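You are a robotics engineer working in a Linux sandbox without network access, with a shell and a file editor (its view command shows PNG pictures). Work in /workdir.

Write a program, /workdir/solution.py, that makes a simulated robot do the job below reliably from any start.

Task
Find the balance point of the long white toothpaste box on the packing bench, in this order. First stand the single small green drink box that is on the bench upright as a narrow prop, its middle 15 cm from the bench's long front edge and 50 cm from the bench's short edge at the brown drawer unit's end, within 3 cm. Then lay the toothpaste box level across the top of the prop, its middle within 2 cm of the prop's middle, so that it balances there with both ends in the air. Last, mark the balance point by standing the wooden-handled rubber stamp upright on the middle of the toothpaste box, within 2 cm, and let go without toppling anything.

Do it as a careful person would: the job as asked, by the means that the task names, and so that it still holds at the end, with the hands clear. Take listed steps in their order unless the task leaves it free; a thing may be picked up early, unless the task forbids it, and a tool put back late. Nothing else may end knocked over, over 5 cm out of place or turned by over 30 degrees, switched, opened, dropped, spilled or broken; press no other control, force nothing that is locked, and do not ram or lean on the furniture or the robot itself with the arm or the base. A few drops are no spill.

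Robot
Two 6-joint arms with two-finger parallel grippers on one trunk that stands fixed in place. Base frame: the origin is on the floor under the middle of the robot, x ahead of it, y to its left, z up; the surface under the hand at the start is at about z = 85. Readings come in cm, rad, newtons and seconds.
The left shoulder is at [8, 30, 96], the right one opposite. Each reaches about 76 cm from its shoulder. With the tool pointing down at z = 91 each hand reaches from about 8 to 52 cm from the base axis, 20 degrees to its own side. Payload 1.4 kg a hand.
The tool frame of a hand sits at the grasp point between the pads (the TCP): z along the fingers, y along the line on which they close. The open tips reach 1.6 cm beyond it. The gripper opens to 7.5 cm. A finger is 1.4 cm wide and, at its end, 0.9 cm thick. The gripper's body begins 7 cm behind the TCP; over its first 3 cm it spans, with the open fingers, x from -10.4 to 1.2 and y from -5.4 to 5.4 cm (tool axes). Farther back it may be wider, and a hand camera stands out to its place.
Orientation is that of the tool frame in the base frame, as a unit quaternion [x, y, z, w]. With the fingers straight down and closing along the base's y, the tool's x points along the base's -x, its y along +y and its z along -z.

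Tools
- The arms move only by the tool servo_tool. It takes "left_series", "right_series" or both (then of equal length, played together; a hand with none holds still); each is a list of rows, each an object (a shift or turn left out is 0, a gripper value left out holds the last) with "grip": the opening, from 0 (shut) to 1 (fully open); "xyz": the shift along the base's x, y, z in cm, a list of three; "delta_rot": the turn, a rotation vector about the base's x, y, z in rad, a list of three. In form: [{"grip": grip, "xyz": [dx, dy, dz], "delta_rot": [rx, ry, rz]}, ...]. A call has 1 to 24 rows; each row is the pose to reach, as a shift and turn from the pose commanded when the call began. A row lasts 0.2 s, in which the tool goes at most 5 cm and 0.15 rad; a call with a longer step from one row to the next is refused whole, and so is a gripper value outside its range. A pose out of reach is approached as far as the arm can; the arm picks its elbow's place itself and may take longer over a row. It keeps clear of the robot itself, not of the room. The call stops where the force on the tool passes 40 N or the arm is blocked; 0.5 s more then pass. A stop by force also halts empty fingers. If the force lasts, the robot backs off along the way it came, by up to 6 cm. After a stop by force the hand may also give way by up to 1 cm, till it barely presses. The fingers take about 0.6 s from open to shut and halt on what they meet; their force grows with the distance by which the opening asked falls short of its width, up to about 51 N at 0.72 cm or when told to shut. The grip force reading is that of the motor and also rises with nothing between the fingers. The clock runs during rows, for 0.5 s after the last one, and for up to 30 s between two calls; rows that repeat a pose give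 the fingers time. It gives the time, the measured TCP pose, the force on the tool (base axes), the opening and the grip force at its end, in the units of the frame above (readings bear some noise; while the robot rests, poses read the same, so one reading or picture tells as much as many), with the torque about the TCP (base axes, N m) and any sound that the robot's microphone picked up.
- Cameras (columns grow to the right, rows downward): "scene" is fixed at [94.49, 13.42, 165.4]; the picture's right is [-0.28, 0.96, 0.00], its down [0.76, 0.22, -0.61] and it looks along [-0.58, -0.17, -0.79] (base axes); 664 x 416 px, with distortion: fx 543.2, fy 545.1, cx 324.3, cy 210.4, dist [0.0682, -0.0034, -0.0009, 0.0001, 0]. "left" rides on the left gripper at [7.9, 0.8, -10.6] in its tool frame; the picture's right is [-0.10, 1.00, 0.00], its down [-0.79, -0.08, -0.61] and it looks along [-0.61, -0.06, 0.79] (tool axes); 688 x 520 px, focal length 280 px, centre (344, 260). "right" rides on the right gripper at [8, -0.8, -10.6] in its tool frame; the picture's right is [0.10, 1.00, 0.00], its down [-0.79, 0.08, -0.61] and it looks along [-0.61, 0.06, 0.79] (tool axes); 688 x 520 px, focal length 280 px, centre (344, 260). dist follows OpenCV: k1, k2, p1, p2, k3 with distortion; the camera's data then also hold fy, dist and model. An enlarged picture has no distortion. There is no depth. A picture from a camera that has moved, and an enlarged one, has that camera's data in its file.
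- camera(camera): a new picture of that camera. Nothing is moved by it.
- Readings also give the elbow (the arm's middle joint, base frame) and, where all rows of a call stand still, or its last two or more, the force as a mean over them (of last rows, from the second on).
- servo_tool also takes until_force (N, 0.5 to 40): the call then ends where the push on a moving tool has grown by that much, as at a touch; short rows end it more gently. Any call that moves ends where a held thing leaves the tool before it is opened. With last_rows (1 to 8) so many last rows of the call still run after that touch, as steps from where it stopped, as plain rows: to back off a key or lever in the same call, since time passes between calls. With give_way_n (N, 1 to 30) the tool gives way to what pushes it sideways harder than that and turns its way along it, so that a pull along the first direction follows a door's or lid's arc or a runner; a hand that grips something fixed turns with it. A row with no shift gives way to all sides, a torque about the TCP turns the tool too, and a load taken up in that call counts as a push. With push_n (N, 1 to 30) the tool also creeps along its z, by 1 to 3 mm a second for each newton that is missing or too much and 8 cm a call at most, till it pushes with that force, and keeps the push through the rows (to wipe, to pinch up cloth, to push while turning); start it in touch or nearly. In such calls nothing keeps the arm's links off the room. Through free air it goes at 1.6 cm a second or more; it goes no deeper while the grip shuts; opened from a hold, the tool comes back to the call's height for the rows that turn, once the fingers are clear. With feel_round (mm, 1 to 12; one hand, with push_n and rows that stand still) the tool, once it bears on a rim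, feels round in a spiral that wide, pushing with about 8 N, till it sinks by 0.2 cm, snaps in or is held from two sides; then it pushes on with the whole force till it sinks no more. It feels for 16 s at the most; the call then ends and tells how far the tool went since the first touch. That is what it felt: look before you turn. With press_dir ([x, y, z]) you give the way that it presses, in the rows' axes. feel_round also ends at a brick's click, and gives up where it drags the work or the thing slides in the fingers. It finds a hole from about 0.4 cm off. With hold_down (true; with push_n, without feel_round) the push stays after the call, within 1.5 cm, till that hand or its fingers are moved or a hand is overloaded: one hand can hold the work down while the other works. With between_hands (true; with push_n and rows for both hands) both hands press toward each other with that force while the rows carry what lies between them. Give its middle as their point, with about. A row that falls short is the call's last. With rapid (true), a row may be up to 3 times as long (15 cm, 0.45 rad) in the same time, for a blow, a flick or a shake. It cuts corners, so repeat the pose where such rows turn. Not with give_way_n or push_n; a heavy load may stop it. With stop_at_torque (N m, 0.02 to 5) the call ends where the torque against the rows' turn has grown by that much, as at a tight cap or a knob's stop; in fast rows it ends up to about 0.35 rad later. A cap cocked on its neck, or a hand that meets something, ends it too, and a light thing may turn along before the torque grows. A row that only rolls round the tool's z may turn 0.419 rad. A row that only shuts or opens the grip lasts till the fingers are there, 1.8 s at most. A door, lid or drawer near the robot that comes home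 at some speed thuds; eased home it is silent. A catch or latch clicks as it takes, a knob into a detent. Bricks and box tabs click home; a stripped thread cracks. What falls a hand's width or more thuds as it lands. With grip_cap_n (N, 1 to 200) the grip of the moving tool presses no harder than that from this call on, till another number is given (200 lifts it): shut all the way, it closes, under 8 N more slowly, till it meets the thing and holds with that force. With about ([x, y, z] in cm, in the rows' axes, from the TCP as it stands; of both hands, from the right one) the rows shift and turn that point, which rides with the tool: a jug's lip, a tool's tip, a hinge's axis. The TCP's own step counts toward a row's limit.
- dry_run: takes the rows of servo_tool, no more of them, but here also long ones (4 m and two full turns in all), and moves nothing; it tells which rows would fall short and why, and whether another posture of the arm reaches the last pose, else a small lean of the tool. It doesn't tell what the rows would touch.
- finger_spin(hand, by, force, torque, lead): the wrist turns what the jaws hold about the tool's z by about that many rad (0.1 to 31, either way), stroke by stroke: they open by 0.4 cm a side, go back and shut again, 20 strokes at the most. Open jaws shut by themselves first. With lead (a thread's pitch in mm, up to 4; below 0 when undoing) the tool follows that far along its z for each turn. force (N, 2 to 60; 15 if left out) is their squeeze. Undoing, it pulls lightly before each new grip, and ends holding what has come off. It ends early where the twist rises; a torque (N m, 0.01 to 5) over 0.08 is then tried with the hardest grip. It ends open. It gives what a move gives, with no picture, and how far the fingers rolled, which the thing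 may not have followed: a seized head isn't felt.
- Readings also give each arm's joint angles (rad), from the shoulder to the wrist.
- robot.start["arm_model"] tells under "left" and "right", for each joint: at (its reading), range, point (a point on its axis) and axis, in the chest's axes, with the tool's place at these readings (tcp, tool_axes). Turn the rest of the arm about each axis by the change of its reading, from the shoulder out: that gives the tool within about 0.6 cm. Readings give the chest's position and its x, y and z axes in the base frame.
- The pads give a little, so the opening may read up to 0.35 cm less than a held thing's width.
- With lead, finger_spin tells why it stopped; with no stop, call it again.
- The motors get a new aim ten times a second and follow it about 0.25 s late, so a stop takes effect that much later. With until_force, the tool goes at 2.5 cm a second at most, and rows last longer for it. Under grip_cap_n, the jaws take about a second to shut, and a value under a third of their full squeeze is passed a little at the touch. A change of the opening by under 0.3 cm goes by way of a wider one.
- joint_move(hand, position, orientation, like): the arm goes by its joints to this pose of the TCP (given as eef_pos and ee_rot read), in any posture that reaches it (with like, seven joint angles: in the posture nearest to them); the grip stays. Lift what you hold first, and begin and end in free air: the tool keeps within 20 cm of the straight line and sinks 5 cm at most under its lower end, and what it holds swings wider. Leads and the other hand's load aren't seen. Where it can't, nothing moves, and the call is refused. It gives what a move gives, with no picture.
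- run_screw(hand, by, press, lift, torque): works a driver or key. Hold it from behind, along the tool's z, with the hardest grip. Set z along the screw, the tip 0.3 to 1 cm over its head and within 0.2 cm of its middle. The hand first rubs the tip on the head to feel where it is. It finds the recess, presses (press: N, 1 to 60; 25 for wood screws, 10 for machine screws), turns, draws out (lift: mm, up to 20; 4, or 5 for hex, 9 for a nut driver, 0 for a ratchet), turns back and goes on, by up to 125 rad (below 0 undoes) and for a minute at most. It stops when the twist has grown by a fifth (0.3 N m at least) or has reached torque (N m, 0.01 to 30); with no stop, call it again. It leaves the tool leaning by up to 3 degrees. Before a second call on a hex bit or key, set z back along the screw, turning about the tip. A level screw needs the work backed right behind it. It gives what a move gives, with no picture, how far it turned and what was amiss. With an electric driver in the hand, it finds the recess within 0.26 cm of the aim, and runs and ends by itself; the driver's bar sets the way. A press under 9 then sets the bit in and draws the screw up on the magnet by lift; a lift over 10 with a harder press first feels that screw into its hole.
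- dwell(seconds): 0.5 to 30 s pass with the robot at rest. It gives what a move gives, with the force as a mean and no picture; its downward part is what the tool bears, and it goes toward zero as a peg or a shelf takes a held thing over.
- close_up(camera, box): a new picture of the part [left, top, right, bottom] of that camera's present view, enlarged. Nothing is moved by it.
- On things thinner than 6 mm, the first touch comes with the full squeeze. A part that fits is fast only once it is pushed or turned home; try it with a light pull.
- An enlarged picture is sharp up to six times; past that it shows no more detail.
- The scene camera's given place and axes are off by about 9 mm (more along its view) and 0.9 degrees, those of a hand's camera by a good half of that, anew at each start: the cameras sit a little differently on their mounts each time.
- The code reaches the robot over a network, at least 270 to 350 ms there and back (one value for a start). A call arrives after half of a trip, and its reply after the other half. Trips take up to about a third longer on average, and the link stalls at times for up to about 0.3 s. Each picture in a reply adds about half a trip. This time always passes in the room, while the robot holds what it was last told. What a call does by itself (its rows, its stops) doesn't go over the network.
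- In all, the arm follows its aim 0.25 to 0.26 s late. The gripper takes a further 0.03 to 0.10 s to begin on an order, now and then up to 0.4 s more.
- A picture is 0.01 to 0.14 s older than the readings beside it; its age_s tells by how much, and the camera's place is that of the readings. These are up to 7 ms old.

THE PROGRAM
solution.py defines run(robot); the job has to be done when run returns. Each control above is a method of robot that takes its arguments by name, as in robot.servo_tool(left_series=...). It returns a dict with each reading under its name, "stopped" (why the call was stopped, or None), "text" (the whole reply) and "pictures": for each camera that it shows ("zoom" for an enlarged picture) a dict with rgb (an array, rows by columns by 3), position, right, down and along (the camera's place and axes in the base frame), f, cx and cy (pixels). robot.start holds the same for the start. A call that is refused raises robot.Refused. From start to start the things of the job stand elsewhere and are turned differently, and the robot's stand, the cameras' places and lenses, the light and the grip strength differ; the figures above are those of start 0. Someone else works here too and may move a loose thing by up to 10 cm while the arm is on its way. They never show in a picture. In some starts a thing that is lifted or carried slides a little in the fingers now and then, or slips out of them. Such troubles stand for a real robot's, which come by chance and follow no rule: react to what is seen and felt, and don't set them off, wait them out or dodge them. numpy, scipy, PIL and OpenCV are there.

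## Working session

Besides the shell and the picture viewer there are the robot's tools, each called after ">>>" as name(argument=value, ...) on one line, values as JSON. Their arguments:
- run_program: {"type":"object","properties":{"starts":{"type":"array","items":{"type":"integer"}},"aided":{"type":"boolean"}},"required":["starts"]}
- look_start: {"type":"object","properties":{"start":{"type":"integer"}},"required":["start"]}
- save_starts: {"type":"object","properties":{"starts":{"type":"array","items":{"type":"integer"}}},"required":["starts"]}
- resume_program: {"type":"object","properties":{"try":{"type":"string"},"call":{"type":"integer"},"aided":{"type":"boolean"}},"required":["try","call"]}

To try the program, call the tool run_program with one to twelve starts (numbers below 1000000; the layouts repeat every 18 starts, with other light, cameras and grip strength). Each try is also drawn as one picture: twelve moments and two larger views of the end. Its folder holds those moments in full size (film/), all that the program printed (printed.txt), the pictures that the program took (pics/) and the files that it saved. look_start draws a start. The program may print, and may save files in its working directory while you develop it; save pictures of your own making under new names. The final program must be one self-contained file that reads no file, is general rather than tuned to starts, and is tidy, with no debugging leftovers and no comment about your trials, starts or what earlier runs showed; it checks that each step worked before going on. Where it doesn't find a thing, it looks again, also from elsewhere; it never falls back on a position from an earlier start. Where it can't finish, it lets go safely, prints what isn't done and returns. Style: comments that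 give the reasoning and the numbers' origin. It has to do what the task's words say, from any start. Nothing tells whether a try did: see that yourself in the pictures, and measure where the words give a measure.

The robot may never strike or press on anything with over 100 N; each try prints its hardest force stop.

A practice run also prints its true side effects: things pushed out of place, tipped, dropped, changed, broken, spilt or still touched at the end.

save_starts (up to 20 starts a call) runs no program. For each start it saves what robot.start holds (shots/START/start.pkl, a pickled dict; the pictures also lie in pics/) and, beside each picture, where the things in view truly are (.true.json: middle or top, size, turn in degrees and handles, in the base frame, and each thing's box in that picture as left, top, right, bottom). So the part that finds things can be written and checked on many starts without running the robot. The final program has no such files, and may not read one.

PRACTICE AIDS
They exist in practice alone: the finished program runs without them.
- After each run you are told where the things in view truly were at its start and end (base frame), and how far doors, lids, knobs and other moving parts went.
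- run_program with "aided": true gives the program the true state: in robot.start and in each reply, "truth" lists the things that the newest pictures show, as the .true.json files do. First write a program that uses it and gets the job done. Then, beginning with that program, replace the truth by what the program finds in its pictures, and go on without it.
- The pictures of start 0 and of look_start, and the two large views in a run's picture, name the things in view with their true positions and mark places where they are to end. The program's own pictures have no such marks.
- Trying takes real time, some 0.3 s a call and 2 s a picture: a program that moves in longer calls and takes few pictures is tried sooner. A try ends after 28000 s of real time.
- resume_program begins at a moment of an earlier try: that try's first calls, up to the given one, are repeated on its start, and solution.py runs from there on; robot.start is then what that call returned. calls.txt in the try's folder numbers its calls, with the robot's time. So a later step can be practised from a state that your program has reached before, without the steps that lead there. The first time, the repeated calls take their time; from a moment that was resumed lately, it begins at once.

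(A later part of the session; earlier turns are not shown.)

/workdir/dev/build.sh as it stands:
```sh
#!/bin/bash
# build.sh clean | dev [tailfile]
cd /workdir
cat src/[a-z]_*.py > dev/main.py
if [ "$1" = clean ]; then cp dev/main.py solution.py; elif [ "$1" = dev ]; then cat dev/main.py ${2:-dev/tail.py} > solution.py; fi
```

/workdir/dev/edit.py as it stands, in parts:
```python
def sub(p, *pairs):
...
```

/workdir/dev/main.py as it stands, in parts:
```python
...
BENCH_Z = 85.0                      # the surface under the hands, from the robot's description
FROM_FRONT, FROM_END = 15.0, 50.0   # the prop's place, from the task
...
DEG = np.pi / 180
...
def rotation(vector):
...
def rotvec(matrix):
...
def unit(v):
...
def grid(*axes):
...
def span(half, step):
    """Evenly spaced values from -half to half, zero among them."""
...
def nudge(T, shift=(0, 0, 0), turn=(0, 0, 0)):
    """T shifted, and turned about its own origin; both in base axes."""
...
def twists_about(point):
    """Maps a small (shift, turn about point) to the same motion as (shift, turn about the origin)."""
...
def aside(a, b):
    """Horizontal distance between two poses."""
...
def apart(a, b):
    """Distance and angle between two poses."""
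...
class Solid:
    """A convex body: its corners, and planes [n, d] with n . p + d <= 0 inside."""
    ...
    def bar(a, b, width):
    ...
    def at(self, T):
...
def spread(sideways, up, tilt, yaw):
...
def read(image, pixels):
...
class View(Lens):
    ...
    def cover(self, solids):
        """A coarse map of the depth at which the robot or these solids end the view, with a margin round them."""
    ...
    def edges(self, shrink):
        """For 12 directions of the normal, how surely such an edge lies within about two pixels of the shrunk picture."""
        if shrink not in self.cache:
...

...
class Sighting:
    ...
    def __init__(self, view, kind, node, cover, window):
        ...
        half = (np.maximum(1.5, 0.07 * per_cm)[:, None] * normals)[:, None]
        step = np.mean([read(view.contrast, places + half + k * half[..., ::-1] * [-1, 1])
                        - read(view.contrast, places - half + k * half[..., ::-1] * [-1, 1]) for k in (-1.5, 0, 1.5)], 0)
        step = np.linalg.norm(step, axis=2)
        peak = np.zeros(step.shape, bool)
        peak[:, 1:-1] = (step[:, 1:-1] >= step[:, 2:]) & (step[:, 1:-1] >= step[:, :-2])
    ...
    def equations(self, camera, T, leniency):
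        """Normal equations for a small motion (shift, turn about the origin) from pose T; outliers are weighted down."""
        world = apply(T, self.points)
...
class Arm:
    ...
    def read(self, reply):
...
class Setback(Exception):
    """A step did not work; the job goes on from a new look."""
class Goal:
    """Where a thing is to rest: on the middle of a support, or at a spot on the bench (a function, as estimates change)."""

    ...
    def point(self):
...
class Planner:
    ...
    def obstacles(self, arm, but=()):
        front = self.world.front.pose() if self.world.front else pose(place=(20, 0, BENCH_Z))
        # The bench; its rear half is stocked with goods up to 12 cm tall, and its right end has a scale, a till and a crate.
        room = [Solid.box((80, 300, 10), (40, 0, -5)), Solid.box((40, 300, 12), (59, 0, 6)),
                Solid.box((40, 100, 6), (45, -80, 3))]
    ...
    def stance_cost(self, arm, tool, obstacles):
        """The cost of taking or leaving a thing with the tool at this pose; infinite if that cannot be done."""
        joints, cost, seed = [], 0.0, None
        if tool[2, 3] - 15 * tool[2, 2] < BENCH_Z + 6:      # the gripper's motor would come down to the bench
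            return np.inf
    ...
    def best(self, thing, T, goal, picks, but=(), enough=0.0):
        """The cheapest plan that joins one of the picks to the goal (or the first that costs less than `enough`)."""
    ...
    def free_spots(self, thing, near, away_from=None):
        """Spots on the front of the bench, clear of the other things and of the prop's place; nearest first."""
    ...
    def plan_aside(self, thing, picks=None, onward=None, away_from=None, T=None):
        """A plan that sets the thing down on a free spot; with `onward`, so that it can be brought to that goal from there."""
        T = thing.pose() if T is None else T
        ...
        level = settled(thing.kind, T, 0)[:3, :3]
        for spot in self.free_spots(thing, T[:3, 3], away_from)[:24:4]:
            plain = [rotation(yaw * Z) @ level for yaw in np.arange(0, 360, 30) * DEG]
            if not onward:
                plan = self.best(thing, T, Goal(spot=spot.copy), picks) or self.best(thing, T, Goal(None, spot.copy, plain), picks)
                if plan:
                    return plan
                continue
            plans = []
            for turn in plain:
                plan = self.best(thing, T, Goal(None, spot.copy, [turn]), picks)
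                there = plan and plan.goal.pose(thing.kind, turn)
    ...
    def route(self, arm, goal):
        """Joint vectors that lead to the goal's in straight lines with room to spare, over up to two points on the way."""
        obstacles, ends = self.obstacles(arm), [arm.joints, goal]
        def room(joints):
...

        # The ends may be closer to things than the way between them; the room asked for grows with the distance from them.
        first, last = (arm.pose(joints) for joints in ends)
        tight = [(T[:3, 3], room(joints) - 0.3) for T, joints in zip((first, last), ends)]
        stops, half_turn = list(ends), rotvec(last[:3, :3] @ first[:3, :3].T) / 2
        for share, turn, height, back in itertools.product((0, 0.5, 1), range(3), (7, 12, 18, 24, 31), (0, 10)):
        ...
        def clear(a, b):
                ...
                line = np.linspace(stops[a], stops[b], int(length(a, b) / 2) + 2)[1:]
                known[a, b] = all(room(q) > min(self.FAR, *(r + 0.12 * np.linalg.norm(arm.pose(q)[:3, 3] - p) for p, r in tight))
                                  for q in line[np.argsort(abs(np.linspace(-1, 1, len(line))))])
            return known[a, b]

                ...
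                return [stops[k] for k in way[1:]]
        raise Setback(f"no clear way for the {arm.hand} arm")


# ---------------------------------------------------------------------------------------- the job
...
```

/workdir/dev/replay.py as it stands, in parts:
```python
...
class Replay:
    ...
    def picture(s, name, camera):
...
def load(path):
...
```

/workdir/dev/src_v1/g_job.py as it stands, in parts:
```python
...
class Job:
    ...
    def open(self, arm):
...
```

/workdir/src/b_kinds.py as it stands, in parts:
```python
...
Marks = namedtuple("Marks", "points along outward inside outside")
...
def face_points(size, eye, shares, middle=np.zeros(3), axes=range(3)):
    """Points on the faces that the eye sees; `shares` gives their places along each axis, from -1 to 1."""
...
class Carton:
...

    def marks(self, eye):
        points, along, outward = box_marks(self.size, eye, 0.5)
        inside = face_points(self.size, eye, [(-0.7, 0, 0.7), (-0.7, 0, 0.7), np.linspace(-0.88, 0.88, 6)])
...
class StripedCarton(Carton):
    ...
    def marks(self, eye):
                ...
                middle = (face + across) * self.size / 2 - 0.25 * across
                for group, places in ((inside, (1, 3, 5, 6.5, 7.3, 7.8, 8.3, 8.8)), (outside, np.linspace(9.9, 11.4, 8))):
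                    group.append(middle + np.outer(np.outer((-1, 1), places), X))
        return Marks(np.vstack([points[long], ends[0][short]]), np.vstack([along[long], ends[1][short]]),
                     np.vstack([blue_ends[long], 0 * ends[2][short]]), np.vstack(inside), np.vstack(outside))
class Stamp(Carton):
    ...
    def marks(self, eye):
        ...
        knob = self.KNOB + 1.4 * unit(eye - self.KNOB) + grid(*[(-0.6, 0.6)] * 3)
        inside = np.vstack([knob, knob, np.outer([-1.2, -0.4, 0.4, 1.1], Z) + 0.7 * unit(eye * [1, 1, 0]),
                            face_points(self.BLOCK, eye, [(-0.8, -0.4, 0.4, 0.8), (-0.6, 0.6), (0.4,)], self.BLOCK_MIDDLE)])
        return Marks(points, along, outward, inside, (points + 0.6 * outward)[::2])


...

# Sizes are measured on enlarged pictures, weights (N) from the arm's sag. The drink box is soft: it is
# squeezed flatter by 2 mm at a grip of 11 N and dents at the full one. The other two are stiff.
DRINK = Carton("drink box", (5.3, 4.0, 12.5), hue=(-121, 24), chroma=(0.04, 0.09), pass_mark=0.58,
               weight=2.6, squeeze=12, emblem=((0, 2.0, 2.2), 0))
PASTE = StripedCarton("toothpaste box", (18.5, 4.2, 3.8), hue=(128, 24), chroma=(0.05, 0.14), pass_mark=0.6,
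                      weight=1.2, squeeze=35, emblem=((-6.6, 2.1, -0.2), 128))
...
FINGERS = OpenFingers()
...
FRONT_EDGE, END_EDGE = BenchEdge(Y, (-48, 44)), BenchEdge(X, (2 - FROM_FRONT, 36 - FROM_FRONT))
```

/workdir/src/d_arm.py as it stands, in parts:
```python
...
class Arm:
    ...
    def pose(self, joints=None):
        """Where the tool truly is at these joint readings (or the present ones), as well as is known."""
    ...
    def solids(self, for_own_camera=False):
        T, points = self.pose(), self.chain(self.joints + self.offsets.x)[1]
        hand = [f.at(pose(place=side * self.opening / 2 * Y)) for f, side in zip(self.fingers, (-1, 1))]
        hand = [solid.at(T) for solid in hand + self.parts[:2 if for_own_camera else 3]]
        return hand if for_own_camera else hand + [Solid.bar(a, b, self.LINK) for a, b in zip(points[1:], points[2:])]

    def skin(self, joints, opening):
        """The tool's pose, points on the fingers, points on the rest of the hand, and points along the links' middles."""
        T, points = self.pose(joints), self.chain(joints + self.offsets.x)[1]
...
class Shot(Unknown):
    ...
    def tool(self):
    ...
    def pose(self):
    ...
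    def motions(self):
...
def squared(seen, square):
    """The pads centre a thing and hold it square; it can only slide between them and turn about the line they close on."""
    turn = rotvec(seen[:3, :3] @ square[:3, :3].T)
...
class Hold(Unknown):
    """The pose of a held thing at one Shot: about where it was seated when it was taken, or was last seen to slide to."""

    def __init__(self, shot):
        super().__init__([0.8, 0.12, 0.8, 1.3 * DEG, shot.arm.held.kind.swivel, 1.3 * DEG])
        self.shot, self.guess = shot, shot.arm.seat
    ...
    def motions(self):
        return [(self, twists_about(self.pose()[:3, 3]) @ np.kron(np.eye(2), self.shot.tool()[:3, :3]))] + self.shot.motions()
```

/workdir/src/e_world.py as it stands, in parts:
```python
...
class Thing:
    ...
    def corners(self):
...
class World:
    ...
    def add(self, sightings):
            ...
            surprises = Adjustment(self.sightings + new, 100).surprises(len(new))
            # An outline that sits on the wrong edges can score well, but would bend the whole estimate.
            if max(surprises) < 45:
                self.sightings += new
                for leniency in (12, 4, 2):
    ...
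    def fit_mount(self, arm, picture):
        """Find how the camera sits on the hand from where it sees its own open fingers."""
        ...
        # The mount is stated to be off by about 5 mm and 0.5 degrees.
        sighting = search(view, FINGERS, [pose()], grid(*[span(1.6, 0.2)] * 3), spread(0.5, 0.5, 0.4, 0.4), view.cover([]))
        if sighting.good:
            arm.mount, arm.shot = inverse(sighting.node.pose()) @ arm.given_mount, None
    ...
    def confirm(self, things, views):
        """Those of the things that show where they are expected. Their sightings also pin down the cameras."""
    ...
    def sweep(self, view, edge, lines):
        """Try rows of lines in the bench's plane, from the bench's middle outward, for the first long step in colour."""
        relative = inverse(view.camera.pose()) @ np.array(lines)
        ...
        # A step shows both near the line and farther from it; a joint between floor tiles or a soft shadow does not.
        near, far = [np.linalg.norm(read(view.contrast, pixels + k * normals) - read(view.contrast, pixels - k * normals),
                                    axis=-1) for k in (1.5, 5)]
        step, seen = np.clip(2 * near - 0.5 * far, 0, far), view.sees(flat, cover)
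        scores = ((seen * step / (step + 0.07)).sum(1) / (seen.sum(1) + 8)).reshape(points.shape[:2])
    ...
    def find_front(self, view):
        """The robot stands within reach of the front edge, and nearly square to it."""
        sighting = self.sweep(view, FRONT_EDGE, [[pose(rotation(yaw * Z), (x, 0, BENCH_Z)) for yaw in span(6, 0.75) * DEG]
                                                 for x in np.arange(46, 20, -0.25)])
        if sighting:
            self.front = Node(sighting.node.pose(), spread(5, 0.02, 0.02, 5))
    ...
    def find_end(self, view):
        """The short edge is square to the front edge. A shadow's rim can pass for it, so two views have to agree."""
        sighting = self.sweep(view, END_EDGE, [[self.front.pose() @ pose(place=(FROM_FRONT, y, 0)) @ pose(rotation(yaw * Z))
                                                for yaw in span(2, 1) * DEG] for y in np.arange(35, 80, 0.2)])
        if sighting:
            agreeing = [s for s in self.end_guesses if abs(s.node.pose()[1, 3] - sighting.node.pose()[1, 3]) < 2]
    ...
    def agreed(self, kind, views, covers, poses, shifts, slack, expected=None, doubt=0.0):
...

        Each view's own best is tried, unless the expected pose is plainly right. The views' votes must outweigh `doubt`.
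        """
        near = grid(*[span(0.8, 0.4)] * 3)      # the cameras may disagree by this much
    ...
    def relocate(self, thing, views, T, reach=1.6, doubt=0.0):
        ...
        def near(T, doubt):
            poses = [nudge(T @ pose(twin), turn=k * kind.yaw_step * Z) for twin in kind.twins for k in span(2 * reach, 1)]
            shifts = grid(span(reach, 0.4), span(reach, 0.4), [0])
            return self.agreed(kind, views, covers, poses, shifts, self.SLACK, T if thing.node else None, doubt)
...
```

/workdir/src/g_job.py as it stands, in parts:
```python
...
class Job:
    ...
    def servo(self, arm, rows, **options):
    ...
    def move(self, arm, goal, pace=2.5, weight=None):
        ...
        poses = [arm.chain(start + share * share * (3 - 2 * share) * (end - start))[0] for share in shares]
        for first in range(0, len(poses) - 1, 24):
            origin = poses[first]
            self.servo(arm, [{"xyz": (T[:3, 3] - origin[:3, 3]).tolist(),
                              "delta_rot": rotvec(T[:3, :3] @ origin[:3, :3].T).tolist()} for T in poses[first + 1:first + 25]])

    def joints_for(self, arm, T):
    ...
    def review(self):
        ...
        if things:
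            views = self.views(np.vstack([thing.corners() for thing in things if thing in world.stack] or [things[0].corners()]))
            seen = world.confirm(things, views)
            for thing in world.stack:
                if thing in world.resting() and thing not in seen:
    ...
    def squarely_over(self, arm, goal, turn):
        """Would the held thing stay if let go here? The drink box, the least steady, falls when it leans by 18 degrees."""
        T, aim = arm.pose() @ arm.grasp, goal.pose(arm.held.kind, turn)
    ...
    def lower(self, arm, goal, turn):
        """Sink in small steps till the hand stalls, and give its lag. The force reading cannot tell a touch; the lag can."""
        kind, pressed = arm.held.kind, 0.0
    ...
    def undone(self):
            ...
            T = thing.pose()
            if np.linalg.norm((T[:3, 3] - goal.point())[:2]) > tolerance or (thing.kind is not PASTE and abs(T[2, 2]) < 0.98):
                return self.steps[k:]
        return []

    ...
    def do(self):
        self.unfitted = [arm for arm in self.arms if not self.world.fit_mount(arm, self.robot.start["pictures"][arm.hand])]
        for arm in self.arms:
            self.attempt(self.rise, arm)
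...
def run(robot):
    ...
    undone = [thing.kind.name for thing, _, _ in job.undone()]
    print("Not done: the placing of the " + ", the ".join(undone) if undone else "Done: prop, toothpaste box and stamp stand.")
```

```bash
cd /workdir && export OMP_NUM_THREADS=1 OPENBLAS_NUM_THREADS=1; cat > dev/r2.py <<'E'
import sys, os; sys.path.insert(0, '/workdir/dev')
from replay import *
d='/tmp/r2_'+sys.argv[1]; os.makedirs(d, exist_ok=True); os.chdir(d)
R = Replay(sys.argv[1], int(sys.argv[2])); g = load('/workdir/solution.py')
g['_flush'] = lambda keep: g['_VIEWS'].__delitem__(slice(0, -8))
try: g['run'](R)
except End: pass
E
(python dev/r2.py 016_start108 200 >/dev/null 2>&1 &); python dev/r2.py 016_start106 112 >/dev/null 2>&1; sleep 60; grep -E "held|PLAN|SETB|DROP|slid" /tmp/r2_016_start108/trace.txt | cut -c1-190; grep -E "held|PLAN|SETB|DROP|slid" /tmp/r2_016_start106/trace.txt | cut -c1-190
```

```text
[ 21  57s] PLAN drink box right cost 1.6 tilt 55 to [49.34 -1.31 85.  ]
[ 51  96s]   held (60.1 -2.4 93.8 y6 l1.1) r0.89 l0.85 s0.74 grasp [1.58 0.03 1.19] true [61.1, -1.9, 93.9] yNone tNone err [-1.02 -0.45 -0.09]
[ 51  96s]   slid 0.05
[ 55 105s]   held (49.5 -1.8 95.5 y35 l1.3) r0.89 l0.88 s0.76 grasp [ 1.63 -0.01  1.14] true [50.5, -1.3, 95.5] yNone tNone err [-0.98 -0.52  0.01]
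[ 60 111s]   held (49.1 -1.3 94.0 y36 l0.4) r0.89 l0.84 s0.76 grasp [ 1.62 -0.01  1.16] true [50.2, -0.7, 94.0] yNone tNone err [-1.06 -0.57 -0.02]
[ 64 118s]   held (49.0 -1.3 92.3 y36 l0.7) r0.89 l0.84 s0.76 grasp [1.61 0.01 1.15] true [50.1, -0.8, 92.4] yNone tNone err [-1.11 -0.49 -0.07]
[ 72 129s]   held (49.1 -0.9 91.1 y36 l0.4) r0.89 l0.85 s0.78 grasp [1.56 0.01 1.13] true [50.2, -0.4, 91.2] yNone tNone err [-1.13 -0.53 -0.06]
[ 79 147s] PLAN toothpaste box left cost 3.5 tilt 45 to [49.02 -0.9  97.5 ]
[104 186s]   held (55.3 13.2 90.3 y3 l1.5) l0.77 r0.83 s0.89 grasp [ 0.78 -0.06  0.68] true [55.5, 14.0, 90.4] y4.0 t0 err [-0.2  -0.82 -0.15]
[104 186s]   slid 0.15
[109 198s]   held (49.6 -1.1 103.5 y-13 l1.8) l0.83 r0.87 s0.87 grasp [ 0.93 -0.08  0.55] true [50.0, -0.4, 103.3] y-12.0 t2 err [-0.39 -0.7   0.16]
[114 205s]   held (49.6 -1.2 101.8 y-12 l0.4) l0.81 r0.88 s0.88 grasp [ 0.98 -0.1   0.5 ] true [50.1, -0.5, 101.7] y-11.0 t1 err [-0.5  -0.72  0.12]
[121 213s]   held (49.8 -1.4 100.0 y-13 l0.5) l0.81 r0.88 s0.88 grasp [ 0.89 -0.06  0.6 ] true [50.1, -0.6, 100.0] y-11.0 t0 err [-0.33 -0.76  0.03]
[127 220s]   held (49.4 -1.3 99.5 y-13 l0.1) l0.80 r0.86 s0.87 grasp [ 0.91 -0.04  0.57] true [49.8, -0.6, 99.5] y-11.0 t1 err [-0.35 -0.66  0.02]
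[133 238s] PLAN stamp right cost 0.4 tilt 55 to [ 49.41  -1.27 101.27]
[146 267s]     DROPPED scene stamp 0.83/0.87
[150 272s]     DROPPED scene stamp 0.83/0.86
[156 282s]   held (49.4 -17.4 92.6 y62 l2.1) r0.88 s0.72 grasp [ 1.85 -0.04  1.61] true [50.5, -16.7, 92.5] y60.0 t0 err [-1.09 -0.73  0.1 ]
[156 282s]   slid 0.29
[160 308s] SETBACK the right hand met something
[ 21  65s] PLAN drink box right cost 2.9 tilt 55 to [45.23  8.79 85.  ]
[ 50 101s]   held (60.8 -5.7 94.6 y125 l1.1) r0.90 l0.87 s0.83 grasp [ 1.82 -0.05  1.37] true [59.7, -5.2, 94.6] yNone tNone err [ 1.06 -0.46  0.03]
[ 50 101s]   slid 0.06
[ 56 110s]   held (45.8 9.4 94.9 y112 l0.5) r0.87 l0.90 s0.82 grasp [ 1.85 -0.01  1.36] true [44.6, 9.6, 94.7] yNone tNone err [ 1.19 -0.22  0.24]
[ 63 117s]   held (46.0 9.1 93.6 y110 l0.1) r0.86 l0.87 s0.82 grasp [1.86 0.   1.36] true [44.8, 9.2, 93.4] yNone tNone err [ 1.22 -0.13  0.21]
```

```bash
cd /workdir && python -m pyflakes dev/main.py 2>&1 | head -5; awk 'length>120{c++} END{print c, "lines >120"}' dev/main.py; awk 'length>120{print FILENAME":"FNR": "length}' src/*.py | tr '\n' ' '; python - <<'E'
import ast,collections,re
src=open('/workdir/dev/main.py').read(); t=ast.parse(src)
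defs=collections.Counter(); uses=collections.Counter()
for n in ast.walk(t):
    if isinstance(n,(ast.FunctionDef,ast.ClassDef)): defs[n.name]+=1
    if isinstance(n,ast.Name): (uses if isinstance(n.ctx,ast.Load) else defs)[n.id]+=1
    if isinstance(n,ast.Attribute): (uses if isinstance(n.ctx,ast.Load) else defs)[n.attr]+=1
    if isinstance(n,ast.arg): defs[n.arg]+=1
print('\nunused', [k for k in defs if not uses[k]])
for f in ast.walk(t):
    if isinstance(f,ast.FunctionDef):
        st={n.id for n in ast.walk(f) if isinstance(n,ast.Name) and isinstance(n.ctx,ast.Store)}|{a.arg for a in f.args.args}
        ld={n.id for n in ast.walk(f) if isinstance(n,ast.Name) and isinstance(n.ctx,ast.Load)}
        u=st-ld-{'self','_'}
        if u: print(f.name,u)
E
```

```text
python3.13: No module named pyflakes
30 lines >120
src/b_kinds.py:124: 122 src/b_kinds.py:178: 124 src/c_vision.py:81: 122 src/c_vision.py:149: 121 src/c_vision.py:178: 121 src/d_arm.py:89: 122 src/d_arm.py:116: 123 src/d_arm.py:122: 122 src/d_arm.py:135: 126 src/e_world.py:129: 123 src/e_world.py:168: 121 src/e_world.py:174: 122 src/e_world.py:188: 122 src/e_world.py:196: 124 src/e_world.py:268: 121 src/e_world.py:293: 122 src/f_plan.py:9: 124 src/f_plan.py:50: 125 src/f_plan.py:153: 127 src/f_plan.py:160: 131 src/f_plan.py:176: 123 src/f_plan.py:182: 123 src/f_plan.py:200: 129 src/g_job.py:55: 128 src/g_job.py:180: 129 src/g_job.py:269: 123 src/g_job.py:274: 125 src/g_job.py:355: 126 src/g_job.py:389: 123 src/g_job.py:406: 127 
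unused ['run', '_']
marks {'eye'}
stance_cost {'cost'}
```

```bash
cd /workdir && python - <<'E'
import sys; sys.path.insert(0,'dev')
from edit import *
sub('src/b_kinds.py',
('''                for group, places in ((inside, (1, 3, 5, 6.5, 7.3, 7.8, 8.3, 8.8)), (outside, np.linspace(9.9, 11.4, 8))):
                    group.append(middle + np.outer(np.outer((-1, 1), places), X))
''','''                inside.append(middle + np.outer(np.outer((-1, 1), (1, 3, 5, 6.5, 7.3, 7.8, 8.3, 8.8)), X))
                outside.append(middle + np.outer(np.outer((-1, 1), np.linspace(9.9, 11.4, 8)), X))
'''),
('''        inside = np.vstack([knob, knob, np.outer([-1.2, -0.4, 0.4, 1.1], Z) + 0.7 * unit(eye * [1, 1, 0]),
                            face_points(self.BLOCK, eye, [(-0.8, -0.4, 0.4, 0.8), (-0.6, 0.6), (0.4,)], self.BLOCK_MIDDLE)])
        return Marks(points, along, outward, inside, (points + 0.6 * outward)[::2])
''','''        neck = np.outer([-1.2, -0.4, 0.4, 1.1], Z) + 0.7 * unit(eye * [1, 1, 0])
        faces = face_points(self.BLOCK, eye, [(-0.8, -0.4, 0.4, 0.8), (-0.6, 0.6), (0.4,)], self.BLOCK_MIDDLE)
        # The knob counts twice: it is plain wood from every side, whereas the block bears a label.
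        return Marks(points, along, outward, np.vstack([knob, knob, neck, faces]), (points + 0.6 * outward)[::2])
'''),
('''    def marks(self, eye):
        points = np.outer(np.arange(*self.stretch, 0.7), self.along)''','''    def marks(self, _eye):
        points = np.outer(np.arange(*self.stretch, 0.7), self.along)'''),
('''# Sizes are measured on enlarged pictures, weights (N) from the arm's sag. The drink box is soft: it is
# squeezed flatter by 2 mm at a grip of 11 N and dents at the full one. The other two are stiff.
''','''# Sizes are measured on enlarged pictures, weights (N) from the arm's sag. The drink box is soft: it is
# squeezed flatter by 2 mm at a grip of 11 N and dents at the full one. The other two are stiff.
# A true outline scores about 0.7 to 0.9; each pass mark lies between that and what a misplaced outline scores.
'''))
sub('src/c_vision.py',
('''"""For 12 directions of the normal, how surely such an edge lies within about two pixels of the shrunk picture."""''',
 '''"""For 12 directions of the normal, how surely such an edge lies within two pixels in the shrunk picture."""'''),
('''        step = np.mean([read(view.contrast, places + half + k * half[..., ::-1] * [-1, 1])
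                        - read(view.contrast, places - half + k * half[..., ::-1] * [-1, 1]) for k in (-1.5, 0, 1.5)], 0)
        step = np.linalg.norm(step, axis=2)
''','''        beside = [places + k * half[..., ::-1] * [-1, 1] for k in (-1.5, 0, 1.5)]
        step = np.mean([read(view.contrast, p + half) - read(view.contrast, p - half) for p in beside], axis=0)
        step = np.linalg.norm(step, axis=2)
'''),
('''        """Normal equations for a small motion (shift, turn about the origin) from pose T; outliers are weighted down."""''',
 '''        """Normal equations for a small motion (shift, turn about the origin) from pose T; outliers count less."""'''))
sub('src/d_arm.py',
('''        hand = [solid.at(T) for solid in hand + self.parts[:2 if for_own_camera else 3]]
        return hand if for_own_camera else hand + [Solid.bar(a, b, self.LINK) for a, b in zip(points[1:], points[2:])]
''','''        if for_own_camera:
            return [solid.at(T) for solid in fingers + self.parts[:2]]
        links = [Solid.bar(a, b, self.LINK) for a, b in zip(points[1:], points[2:])]
        return [solid.at(T) for solid in fingers + self.parts] + links
'''),
('''        hand = [f.at(pose(place=side * self.opening / 2 * Y)) for f, side in zip(self.fingers, (-1, 1))]''',
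 '''        fingers = [f.at(pose(place=side * self.opening / 2 * Y)) for f, side in zip(self.fingers, (-1, 1))]'''),
('''"""The tool's pose, points on the fingers, points on the rest of the hand, and points along the links' middles."""''',
 '''"""The tool's pose, and points on the fingers, on the rest of the hand and along the links' middles."""'''),
('''"""The pads centre a thing and hold it square; it can only slide between them and turn about the line they close on."""''',
 '''"""The pads centre a thing and hold it square; it can only slide between them and turn about their line."""'''),
('''    """The pose of a held thing at one Shot: about where it was seated when it was taken, or was last seen to slide to."""

    def __init__(self, shot):
''','''    """The pose of a held thing at one Shot: about where it was seated when taken, or was last seen to slide to."""

    def __init__(self, shot):
        # Along the pads it may creep by some millimetres; across them there is only their give.
'''),
('''        return [(self, twists_about(self.pose()[:3, 3]) @ np.kron(np.eye(2), self.shot.tool()[:3, :3]))] + self.shot.motions()
''','''        in_base_axes = np.kron(np.eye(2), self.shot.tool()[:3, :3])
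        return [(self, twists_about(self.pose()[:3, 3]) @ in_base_axes)] + self.shot.motions()

'''))
sub('src/e_world.py',
('''            # An outline that sits on the wrong edges can score well, but would bend the whole estimate.
''','''            # An outline that sits on the wrong edges can score well, but would bend the whole estimate.
            # The limit is wide (a sound one makes about 6), as the shapes are only good to a millimetre.
'''),
('''        sighting = search(view, FINGERS, [pose()], grid(*[span(1.6, 0.2)] * 3), spread(0.5, 0.5, 0.4, 0.4), view.cover([]))
''','''        shifts = grid(*[span(1.6, 0.2)] * 3)
        sighting = search(view, FINGERS, [pose()], shifts, spread(0.5, 0.5, 0.4, 0.4), view.cover([]))
'''),
('''"""Try rows of lines in the bench's plane, from the bench's middle outward, for the first long step in colour."""''',
 '''"""Try rows of lines in the bench's plane, from its middle outward, for the first long step in colour."""'''),
('''        near, far = [np.linalg.norm(read(view.contrast, pixels + k * normals) - read(view.contrast, pixels - k * normals),
                                    axis=-1) for k in (1.5, 5)]
''','''        near, far = [np.linalg.norm(read(view.contrast, pixels + side) - read(view.contrast, pixels - side), axis=-1)
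                     for side in (1.5 * normals, 5 * normals)]
'''),
('''        sighting = self.sweep(view, FRONT_EDGE, [[pose(rotation(yaw * Z), (x, 0, BENCH_Z)) for yaw in span(6, 0.75) * DEG]
                                                 for x in np.arange(46, 20, -0.25)])
''','''        lines = [[pose(rotation(yaw * Z), (x, 0, BENCH_Z)) for yaw in span(6, 0.75) * DEG]
                 for x in np.arange(46, 20, -0.25)]
        sighting = self.sweep(view, FRONT_EDGE, lines)
'''),
('''        sighting = self.sweep(view, END_EDGE, [[self.front.pose() @ pose(place=(FROM_FRONT, y, 0)) @ pose(rotation(yaw * Z))
                                                for yaw in span(2, 1) * DEG] for y in np.arange(35, 80, 0.2)])
''','''        lines = [[self.front.pose() @ pose(rotation(yaw * Z), (FROM_FRONT, y, 0)) for yaw in span(2, 1) * DEG]
                 for y in np.arange(35, 80, 0.2)]
        sighting = self.sweep(view, END_EDGE, lines)
'''),
('''        Each view's own best is tried, unless the expected pose is plainly right. The views' votes must outweigh `doubt`.
''','''        Each view's own best is tried too, unless the expected pose is plainly right. The votes must outweigh `doubt`.
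'''),
('''            poses = [nudge(T @ pose(twin), turn=k * kind.yaw_step * Z) for twin in kind.twins for k in span(2 * reach, 1)]
''','''            yaws = kind.yaw_step * span(2 * reach, 1)
            poses = [nudge(T @ pose(twin), turn=yaw * Z) for twin in kind.twins for yaw in yaws]
'''))
sub('src/f_plan.py',
('''"""Where a thing is to rest: on the middle of a support, or at a spot on the bench (a function, as estimates change)."""''',
 '''"""Where a thing is to rest: on a support's middle, or at a spot on the bench (a function, as estimates change)."""'''),
('''        # The bench; its rear half is stocked with goods up to 12 cm tall, and its right end has a scale, a till and a crate.
''','''        # The bench; its rear half is stocked with goods up to 12 cm tall, and a scale and a crate stand at its right.
'''),
('''        joints, cost, seed = [], 0.0, None
''','''        joints, seed = [], None
'''),
('''"""A plan that sets the thing down on a free spot; with `onward`, so that it can be brought to that goal from there."""''',
 '''"""A plan that sets the thing down on a free spot; with `onward`, so that it can go on to that goal."""'''),
('''        for spot in self.free_spots(thing, T[:3, 3], away_from)[:24:4]:
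            plain = [rotation(yaw * Z) @ level for yaw in np.arange(0, 360, 30) * DEG]
            if not onward:
                plan = self.best(thing, T, Goal(spot=spot.copy), picks) or self.best(thing, T, Goal(None, spot.copy, plain), picks)
                if plan:
''','''        plain = [rotation(yaw * Z) @ level for yaw in np.arange(0, 360, 30) * DEG]
        for spot in self.free_spots(thing, T[:3, 3], away_from)[:24:4]:
            if not onward:      # the proper way up if that can be done, else as it lies
                plan = (self.best(thing, T, Goal(spot=spot.copy), picks)
                        or self.best(thing, T, Goal(spot=spot.copy, turns=plain), picks))
                if plan:
'''),
('''self.best(thing, T, Goal(None, spot.copy, [turn]), picks)''','''self.best(thing, T, Goal(spot=spot.copy, turns=[turn]), picks)'''),
('''"""Joint vectors that lead to the goal's in straight lines with room to spare, over up to two points on the way."""''',
 '''"""Joint vectors that lead to the goal's in straight lines with room to spare, by up to two waypoints."""'''),
('''        # The ends may be closer to things than the way between them; the room asked for grows with the distance from them.
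        first, last = (arm.pose(joints) for joints in ends)
        tight = [(T[:3, 3], room(joints) - 0.3) for T, joints in zip((first, last), ends)]
''','''        def needed(joints):
            # The ends may be closer to things than the way between them; the room grows with the distance from them.
            return min(self.FAR, *(gap + 0.12 * apart(arm.pose(joints), T)[0] for T, gap in tight))

        first, last = (arm.pose(joints) for joints in ends)
        tight = [(T, room(joints) - 0.3) for T, joints in zip((first, last), ends)]
'''),
('''                known[a, b] = all(room(q) > min(self.FAR, *(r + 0.12 * np.linalg.norm(arm.pose(q)[:3, 3] - p) for p, r in tight))
                                  for q in line[np.argsort(abs(np.linspace(-1, 1, len(line))))])
''','''                middle_first = line[np.argsort(abs(np.linspace(-1, 1, len(line))))]
                known[a, b] = all(room(joints) > needed(joints) for joints in middle_first)
'''),
('''        raise Setback(f"no clear way for the {arm.hand} arm")

''','''        raise Setback(f"no clear way for the {arm.hand} arm")

'''))
sub('src/g_job.py',
('''        for first in range(0, len(poses) - 1, 24):
            origin = poses[first]
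            self.servo(arm, [{"xyz": (T[:3, 3] - origin[:3, 3]).tolist(),
                              "delta_rot": rotvec(T[:3, :3] @ origin[:3, :3].T).tolist()} for T in poses[first + 1:first + 25]])
''','''        for first in range(0, len(poses) - 1, 24):      # a call takes 24 rows
            origin, *rest = poses[first:first + 25]
            self.servo(arm, [{"xyz": (T[:3, 3] - origin[:3, 3]).tolist(),
                              "delta_rot": rotvec(T[:3, :3] @ origin[:3, :3].T).tolist()} for T in rest])
'''),
('''            views = self.views(np.vstack([thing.corners() for thing in things if thing in world.stack] or [things[0].corners()]))
            seen = world.confirm(things, views)
''','''            framed = [thing for thing in things if thing in world.stack] or things
            seen = world.confirm(things, self.views(np.vstack([thing.corners() for thing in framed])))
'''),
('''"""Would the held thing stay if let go here? The drink box, the least steady, falls when it leans by 18 degrees."""''',
 '''"""Would the held thing stay if let go here? The least steady, the drink box, falls at a lean of 18 degrees."""'''),
('''"""Sink in small steps till the hand stalls, and give its lag. The force reading cannot tell a touch; the lag can."""''',
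 '''"""Sink in small steps till the hand stalls, and give its lag. The force reading is too rough for this."""'''),
('''            if np.linalg.norm((T[:3, 3] - goal.point())[:2]) > tolerance or (thing.kind is not PASTE and abs(T[2, 2]) < 0.98):
                return self.steps[k:]
''','''            upright = thing.kind is PASTE or abs(T[2, 2]) > 0.98
            if not upright or aside(T, pose(place=goal.point())) > tolerance:
                return self.steps[k:]
'''),
('''        self.unfitted = [arm for arm in self.arms if not self.world.fit_mount(arm, self.robot.start["pictures"][arm.hand])]
''','''        pictures = self.robot.start["pictures"]
        self.unfitted = [arm for arm in self.arms if not self.world.fit_mount(arm, pictures[arm.hand])]
'''),
('''    print("Not done: the placing of the " + ", the ".join(undone) if undone else "Done: prop, toothpaste box and stamp stand.")
''','''    if undone:
        print("Not done: the placing of the " + ", the ".join(undone) + ".")
    else:
        print("Done: the toothpaste box balances on the prop, and the stamp stands on its middle.")
'''))
E
dev/build.sh dev; awk 'length>120{print FILENAME":"FNR": "$0}' src/*.py; python -c "import ast;ast.parse(open('solution.py').read())"; grep -n -B3 -A1 "^# -----" dev/main.py | cut -c1-60
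```

```text
23-DEG = np.pi / 180
24-
25-
26:# -------------------------------------------------------
27-
--
182-    return [sideways, sideways, up, tilt * DEG, tilt * D
183-
184-
185:# ------------------------------------------------------
186-
--
412-# The robot faces the bench's front edge; seen from ther
413-FRONT_EDGE, END_EDGE = BenchEdge(Y, (-48, 44)), BenchEdg
414-
415:# ------------------------------------------------------
416-
--
672-            contrasts.append((printed - plain) @ [0, np.
673-    return np.mean(contrasts) if contrasts else 0.0
674-
675:# ------------------------------------------------------
676-
--
812-        return [(self, twists_about(self.pose()[:3, 3]) 
813-
814-
815:# ------------------------------------------------------
816-
--
1150-        thing.node, arm.grasp = hold, hold.grasp()
1151-        return True
1152-
1153:# -----------------------------------------------------
1154-
--
1364-        raise Setback(f"no clear way for the {arm.hand}
1365-
1366-
1367:# -----------------------------------------------------
1368-
```

```bash
cd /workdir && for f in b_kinds c_vision e_world; do echo >> src/$f.py; done; dev/build.sh dev; grep -n -B3 "^# -----" dev/main.py | cut -c1-30 | head -40; cp -r src dev/src_v4
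```

```text
23-DEG = np.pi / 180
24-
25-
26:# -------------------------
--
182-    return [sideways, side
183-
184-
185:# ------------------------
--
413-FRONT_EDGE, END_EDGE = Ben
414-
415-
416:# ------------------------
--
674-    return np.mean(contras
675-
676-
677:# ------------------------
--
814-        return [(self, twi
815-
816-
817:# ------------------------
--
1153-        return True
1154-
1155-
1156:# -----------------------
--
1367-        raise Setback(f"n
1368-
1369-
1370:# -----------------------
```

>>> run_program(starts=[200,201,202,203,204,205], aided=false)

```text
start 200: the program ran to its end; ended at 327 s after 187 calls; force stops 0; side effects: none; picture: runs/017_start200/film.png
truly, at the start (base frame, cm): barley tea drink box middle [62.5, -17.2, 91.2], turned -13.0 degrees; toothpaste box middle [55.2, 13.7, 86.9], turned 162.0 degrees; rubber stamp middle [43.1, -25.1, 88.9], turned 39.0 degrees; scale power switch middle [63.9, -36.2, 87.2], turned to -9.0 degrees (shut -9.0, open 9.0); pink tampon box middle [70.5, 16.0, 90.0], turned -87.0 degrees; yellow pad pack middle [79.0, 32.0, 90.4], turned -76.0 degrees; bench scale middle [72.5, -42.0, 85.9], turned -90.0 degrees; pink tampon box middle [72.0, 0.0, 90.0], turned -99.0 degrees
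truly, at the end (base frame, cm): barley tea drink box middle [50.3, -0.7, 91.2]; packing bench top [72.5, -26.0, 85.0], turned -90.0 degrees; toothpaste box middle [50.3, -0.6, 99.3], turned 177.0 degrees; rubber stamp middle [50.5, -0.6, 105.1], turned -8.0 degrees; scale power switch middle [63.9, -36.2, 87.2], turned to -9.0 degrees (shut -9.0, open 9.0); bench scale tare button middle [63.9, -47.5, 86.9], slid to -0.0 (shut 0.0, open 0.2); bench scale middle [72.5, -42.0, 85.9], turned -90.0 degrees
truly, parts that move: scale power switch turns from -9 (shut) to 9 (open) degrees: -9 at the start, -9 to -9 on the way, -9 at the end; bench scale tare button slides from 0 (shut) to 2 (open) mm: -0 at the start, -0 to -0 on the way, -0 at the end; reader power switch turns from -9 (shut) to 9 (open) degrees: -9 at the start, -9 to -9 on the way, -9 at the end; printer power switch turns from -9 (shut) to 9 (open) degrees: -9 at the start, -9 to -9 on the way, -9 at the end; reader clear key slides from 0 (shut) to 3 (open) mm: -0 at the start, -0 to -0 on the way, -0 at the end; printer lid latch slides from 0 (shut) to 7 (open) mm: -0 at the start, -0 to -0 on the way, -0 at the end; print key slides from 0 (shut) to 3 (open) mm: -0 at the start, -0 to -0 on the way, -0 at the end
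Done: the toothpaste box balances on the prop, and the stamp stands on its middle.
calls 187 cpu 136

start 201: the program ran to its end; ended at 382 s after 207 calls; force stops 0; side effects: none; picture: runs/017_start201/film.png
truly, at the start (base frame, cm): barley tea drink box middle [63.9, -9.3, 91.2], turned 52.0 degrees; toothpaste box middle [56.9, 19.5, 86.9], turned -69.0 degrees; rubber stamp middle [45.5, -21.6, 88.9], turned 136.0 degrees; pink tampon box middle [70.5, 21.0, 90.0], turned -87.0 degrees; yellow pad pack middle [79.0, 37.0, 90.4], turned -76.0 degrees; goods-in card middle [70.5, -55.5, 85.0], turned -87.0 degrees; pink tampon box middle [72.0, 5.0, 90.0], turned -99.0 degrees
truly, at the end (base frame, cm): barley tea drink box middle [50.3, 4.3, 91.2]; packing bench top [72.5, -21.0, 85.0], turned -90.0 degrees; toothpaste box middle [50.2, 4.7, 99.3], turned 6.0 degrees; rubber stamp middle [50.2, 4.7, 105.1], turned -164.0 degrees; scale power switch middle [63.9, -31.2, 87.2], turned to -9.0 degrees (shut -9.0, open 9.0); bench scale tare button middle [63.9, -42.5, 86.9], slid to -0.0 (shut 0.0, open 0.2); pink tampon box middle [70.5, 21.0, 90.0], turned -87.0 degrees
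truly, parts that move: scale power switch turns from -9 (shut) to 9 (open) degrees: -9 at the start, -9 to -9 on the way, -9 at the end; bench scale tare button slides from 0 (shut) to 2 (open) mm: -0 at the start, -0 to -0 on the way, -0 at the end; reader power switch turns from -9 (shut) to 9 (open) degrees: -9 at the start, -9 to -9 on the way, -9 at the end; printer power switch turns from -9 (shut) to 9 (open) degrees: -9 at the start, -9 to -9 on the way, -9 at the end; reader clear key slides from 0 (shut) to 3 (open) mm: -0 at the start, -0 to -0 on the way, -0 at the end; printer lid latch slides from 0 (shut) to 7 (open) mm: -0 at the start, -0 to -0 on the way, -0 at the end; print key slides from 0 (shut) to 3 (open) mm: -0 at the start, -0 to -0 on the way, -0 at the end
Done: the toothpaste box balances on the prop, and the stamp stands on its middle.
calls 207 cpu 152

start 202: the program ran to its end; ended at 388 s after 208 calls; force stops 0; side effects: none; picture: runs/017_start202/film.png
truly, at the start (base frame, cm): barley tea drink box middle [62.2, -8.1, 91.2], turned 56.0 degrees; toothpaste box middle [55.1, 11.9, 86.9], turned -162.0 degrees; rubber stamp middle [42.6, -12.9, 88.9], turned -22.0 degrees; pink tampon box middle [70.5, 16.0, 90.0], turned -87.0 degrees; yellow pad pack middle [79.0, 32.0, 90.4], turned -76.0 degrees; goods-in card middle [70.5, -60.5, 85.0], turned -87.0 degrees; pink tampon box middle [72.0, 0.0, 90.0], turned -99.0 degrees
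truly, at the end (base frame, cm): barley tea drink box middle [50.3, -1.5, 91.2]; packing bench top [72.5, -26.0, 85.0], turned -90.0 degrees; toothpaste box middle [50.4, -1.3, 99.3], turned 167.0 degrees; rubber stamp middle [50.6, -1.3, 105.1], turned -38.0 degrees; scale power switch middle [63.9, -36.2, 87.2], turned to -9.0 degrees (shut -9.0, open 9.0); bench scale tare button middle [63.9, -47.5, 86.9], slid to -0.0 (shut 0.0, open 0.2); pink tampon box middle [70.5, 16.0, 90.0], turned -87.0 degrees
truly, parts that move: scale power switch turns from -9 (shut) to 9 (open) degrees: -9 at the start, -9 to -9 on the way, -9 at the end; bench scale tare button slides from 0 (shut) to 2 (open) mm: -0 at the start, -0 to -0 on the way, -0 at the end; reader power switch turns from -9 (shut) to 9 (open) degrees: -9 at the start, -9 to -9 on the way, -9 at the end; reader clear key slides from 0 (shut) to 3 (open) mm: -0 at the start, -0 to -0 on the way, -0 at the end; printer power switch turns from -9 (shut) to 9 (open) degrees: -9 at the start, -9 to -9 on the way, -9 at the end
Done: the toothpaste box balances on the prop, and the stamp stands on its middle.
calls 208 cpu 166

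start 203: the program ran to its end; ended at 469 s after 251 calls; force stops 0; side effects: none; picture: runs/017_start203/film.png
truly, at the start (base frame, cm): barley tea drink box middle [54.7, -2.5, 91.2], turned -121.0 degrees; packing bench top [67.5, -21.0, 85.0], turned -90.0 degrees; toothpaste box middle [51.0, 21.2, 86.9], turned -62.0 degrees; rubber stamp middle [36.4, -12.5, 88.9], turned -74.0 degrees; pink tampon box middle [65.5, 21.0, 90.0], turned -87.0 degrees; bench scale middle [67.5, -37.0, 85.9], turned -90.0 degrees; yellow pad pack middle [74.0, 37.0, 90.4], turned -76.0 degrees; goods-in card middle [65.5, -55.5, 85.0], turned -87.0 degrees; pink tampon box middle [67.0, 5.0, 90.0], turned -99.0 degrees; yellow pad pack middle [79.0, 19.0, 90.4], turned -95.0 degrees
truly, at the end (base frame, cm): barley tea drink box middle [45.2, 3.6, 91.2]; packing bench top [67.5, -21.0, 85.0], turned -90.0 degrees; toothpaste box middle [45.1, 3.8, 99.3], turned 12.0 degrees; rubber stamp middle [45.3, 3.5, 105.1], turned 2.0 degrees; scale power switch middle [58.9, -31.2, 87.2], turned to -9.0 degrees (shut -9.0, open 9.0); pink tampon box middle [65.5, 21.0, 90.0], turned -87.0 degrees; bench scale middle [67.5, -37.0, 85.9], turned -90.0 degrees; yellow pad pack middle [74.0, 37.0, 90.4], turned -76.0 degrees
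truly, parts that move: scale power switch turns from -9 (shut) to 9 (open) degrees: -9 at the start, -9 to -9 on the way, -9 at the end; bench scale tare button slides from 0 (shut) to 2 (open) mm: -0 at the start, -0 to -0 on the way, -0 at the end; reader power switch turns from -9 (shut) to 9 (open) degrees: -9 at the start, -9 to -9 on the way, -9 at the end; reader clear key slides from 0 (shut) to 3 (open) mm: -0 at the start, -0 to -0 on the way, -0 at the end; printer power switch turns from -9 (shut) to 9 (open) degrees: -9 at the start, -9 to -9 on the way, -9 at the end
Setback: the drink box slid in the fingers
Setback: the drink box slid in the fingers
Done: the toothpaste box balances on the prop, and the stamp stands on its middle.
calls 251 cpu 192

start 204: the program ran to its end; ended at 363 s after 180 calls; force stops 0; side effects: none; picture: runs/017_start204/film.png
truly, at the start (base frame, cm): barley tea drink box middle [53.7, -16.5, 91.2], turned 179.0 degrees; toothpaste box middle [51.0, 19.5, 86.9], turned -32.0 degrees; rubber stamp middle [43.3, -17.6, 88.9], turned 69.0 degrees; pink tampon box middle [65.5, 21.0, 90.0], turned -87.0 degrees; bench scale middle [67.5, -37.0, 85.9], turned -90.0 degrees; yellow pad pack middle [74.0, 37.0, 90.4], turned -76.0 degrees; goods-in card middle [65.5, -55.5, 85.0], turned -87.0 degrees; pink tampon box middle [67.0, 5.0, 90.0], turned -99.0 degrees; yellow pad pack middle [79.0, 19.0, 90.4], turned -95.0 degrees
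truly, at the end (base frame, cm): barley tea drink box middle [44.8, 4.5, 91.2]; packing bench top [67.5, -21.0, 85.0], turned -90.0 degrees; toothpaste box middle [44.6, 4.5, 99.3], turned -1.0 degrees; rubber stamp middle [44.6, 4.6, 105.1], turned 175.0 degrees; scale power switch middle [58.9, -31.2, 87.2], turned to -9.0 degrees (shut -9.0, open 9.0); pink tampon box middle [65.5, 21.0, 90.0], turned -87.0 degrees; bench scale middle [67.5, -37.0, 85.9], turned -90.0 degrees; yellow pad pack middle [74.0, 37.0, 90.4], turned -76.0 degrees; goods-in card middle [65.5, -55.5, 85.0], turned -87.0 degrees
truly, parts that move: bench scale tare button slides from 0 (shut) to 2 (open) mm: -0 at the start, -0 to -0 on the way, -0 at the end; scale power switch turns from -9 (shut) to 9 (open) degrees: -9 at the start, -9 to -9 on the way, -9 at the end; printer power switch turns from -9 (shut) to 9 (open) degrees: -9 at the start, -9 to -9 on the way, -9 at the end; reader power switch turns from -9 (shut) to 9 (open) degrees: -9 at the start, -9 to -9 on the way, -9 at the end; reader clear key slides from 0 (shut) to 3 (open) mm: -0 at the start, -0 to -0 on the way, -0 at the end; print key slides from 0 (shut) to 3 (open) mm: -0 at the start, -0 to -0 on the way, -0 at the end; printer lid latch slides from 0 (shut) to 7 (open) mm: -0 at the start, -0 to -0 on the way, -0 at the end
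Done: the toothpaste box balances on the prop, and the stamp stands on its middle.
calls 180 cpu 146

start 205: the program ran to its end; ended at 514 s after 250 calls; force stops 0; side effects: none; picture: runs/017_start205/film.png
truly, at the start (base frame, cm): barley tea drink box middle [58.7, -21.9, 91.2], turned -57.0 degrees; packing bench top [72.5, -26.0, 85.0], turned -90.0 degrees; toothpaste box middle [51.7, 16.9, 86.9], turned 172.0 degrees; rubber stamp middle [42.6, -24.7, 88.9], turned 79.0 degrees; pink tampon box middle [70.5, 16.0, 90.0], turned -87.0 degrees; scale power switch middle [63.9, -36.2, 87.2], turned to -9.0 degrees (shut -9.0, open 9.0); bench scale tare button middle [63.9, -47.5, 86.9], slid to -0.0 (shut 0.0, open 0.2); yellow pad pack middle [79.0, 32.0, 90.4], turned -76.0 degrees; bench scale middle [72.5, -42.0, 85.9], turned -90.0 degrees; pink tampon box middle [72.0, 0.0, 90.0], turned -99.0 degrees
truly, at the end (base frame, cm): barley tea drink box middle [50.4, -1.5, 91.2]; packing bench top [72.5, -26.0, 85.0], turned -90.0 degrees; toothpaste box middle [50.1, -1.7, 99.3], turned 126.0 degrees; rubber stamp middle [49.9, -1.8, 105.1], turned 138.0 degrees; scale power switch middle [63.9, -36.2, 87.2], turned to -9.0 degrees (shut -9.0, open 9.0); bench scale tare button middle [63.9, -47.5, 86.9], slid to -0.0 (shut 0.0, open 0.2); pink tampon box middle [70.5, 16.0, 90.0], turned -87.0 degrees; bench scale middle [72.5, -42.0, 85.9], turned -90.0 degrees
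truly, parts that move: scale power switch turns from -9 (shut) to 9 (open) degrees: -9 at the start, -9 to -9 on the way, -9 at the end; bench scale tare button slides from 0 (shut) to 2 (open) mm: -0 at the start, -0 to -0 on the way, -0 at the end; printer power switch turns from -9 (shut) to 9 (open) degrees: -9 at the start, -9 to -9 on the way, -9 at the end; reader clear key slides from 0 (shut) to 3 (open) mm: -0 at the start, -0 to -0 on the way, -0 at the end; reader power switch turns from -9 (shut) to 9 (open) degrees: -9 at the start, -9 to -9 on the way, -9 at the end; print key slides from 0 (shut) to 3 (open) mm: -0 at the start, -0 to -0 on the way, -0 at the end; printer lid latch slides from 0 (shut) to 7 (open) mm: -0 at the start, -0 to -0 on the way, -0 at the end
Setback: the toothpaste box is not where it was
Setback: the toothpaste box slid in the fingers
Done: the toothpaste box balances on the prop, and the stamp stands on its middle.
calls 250 cpu 297
```

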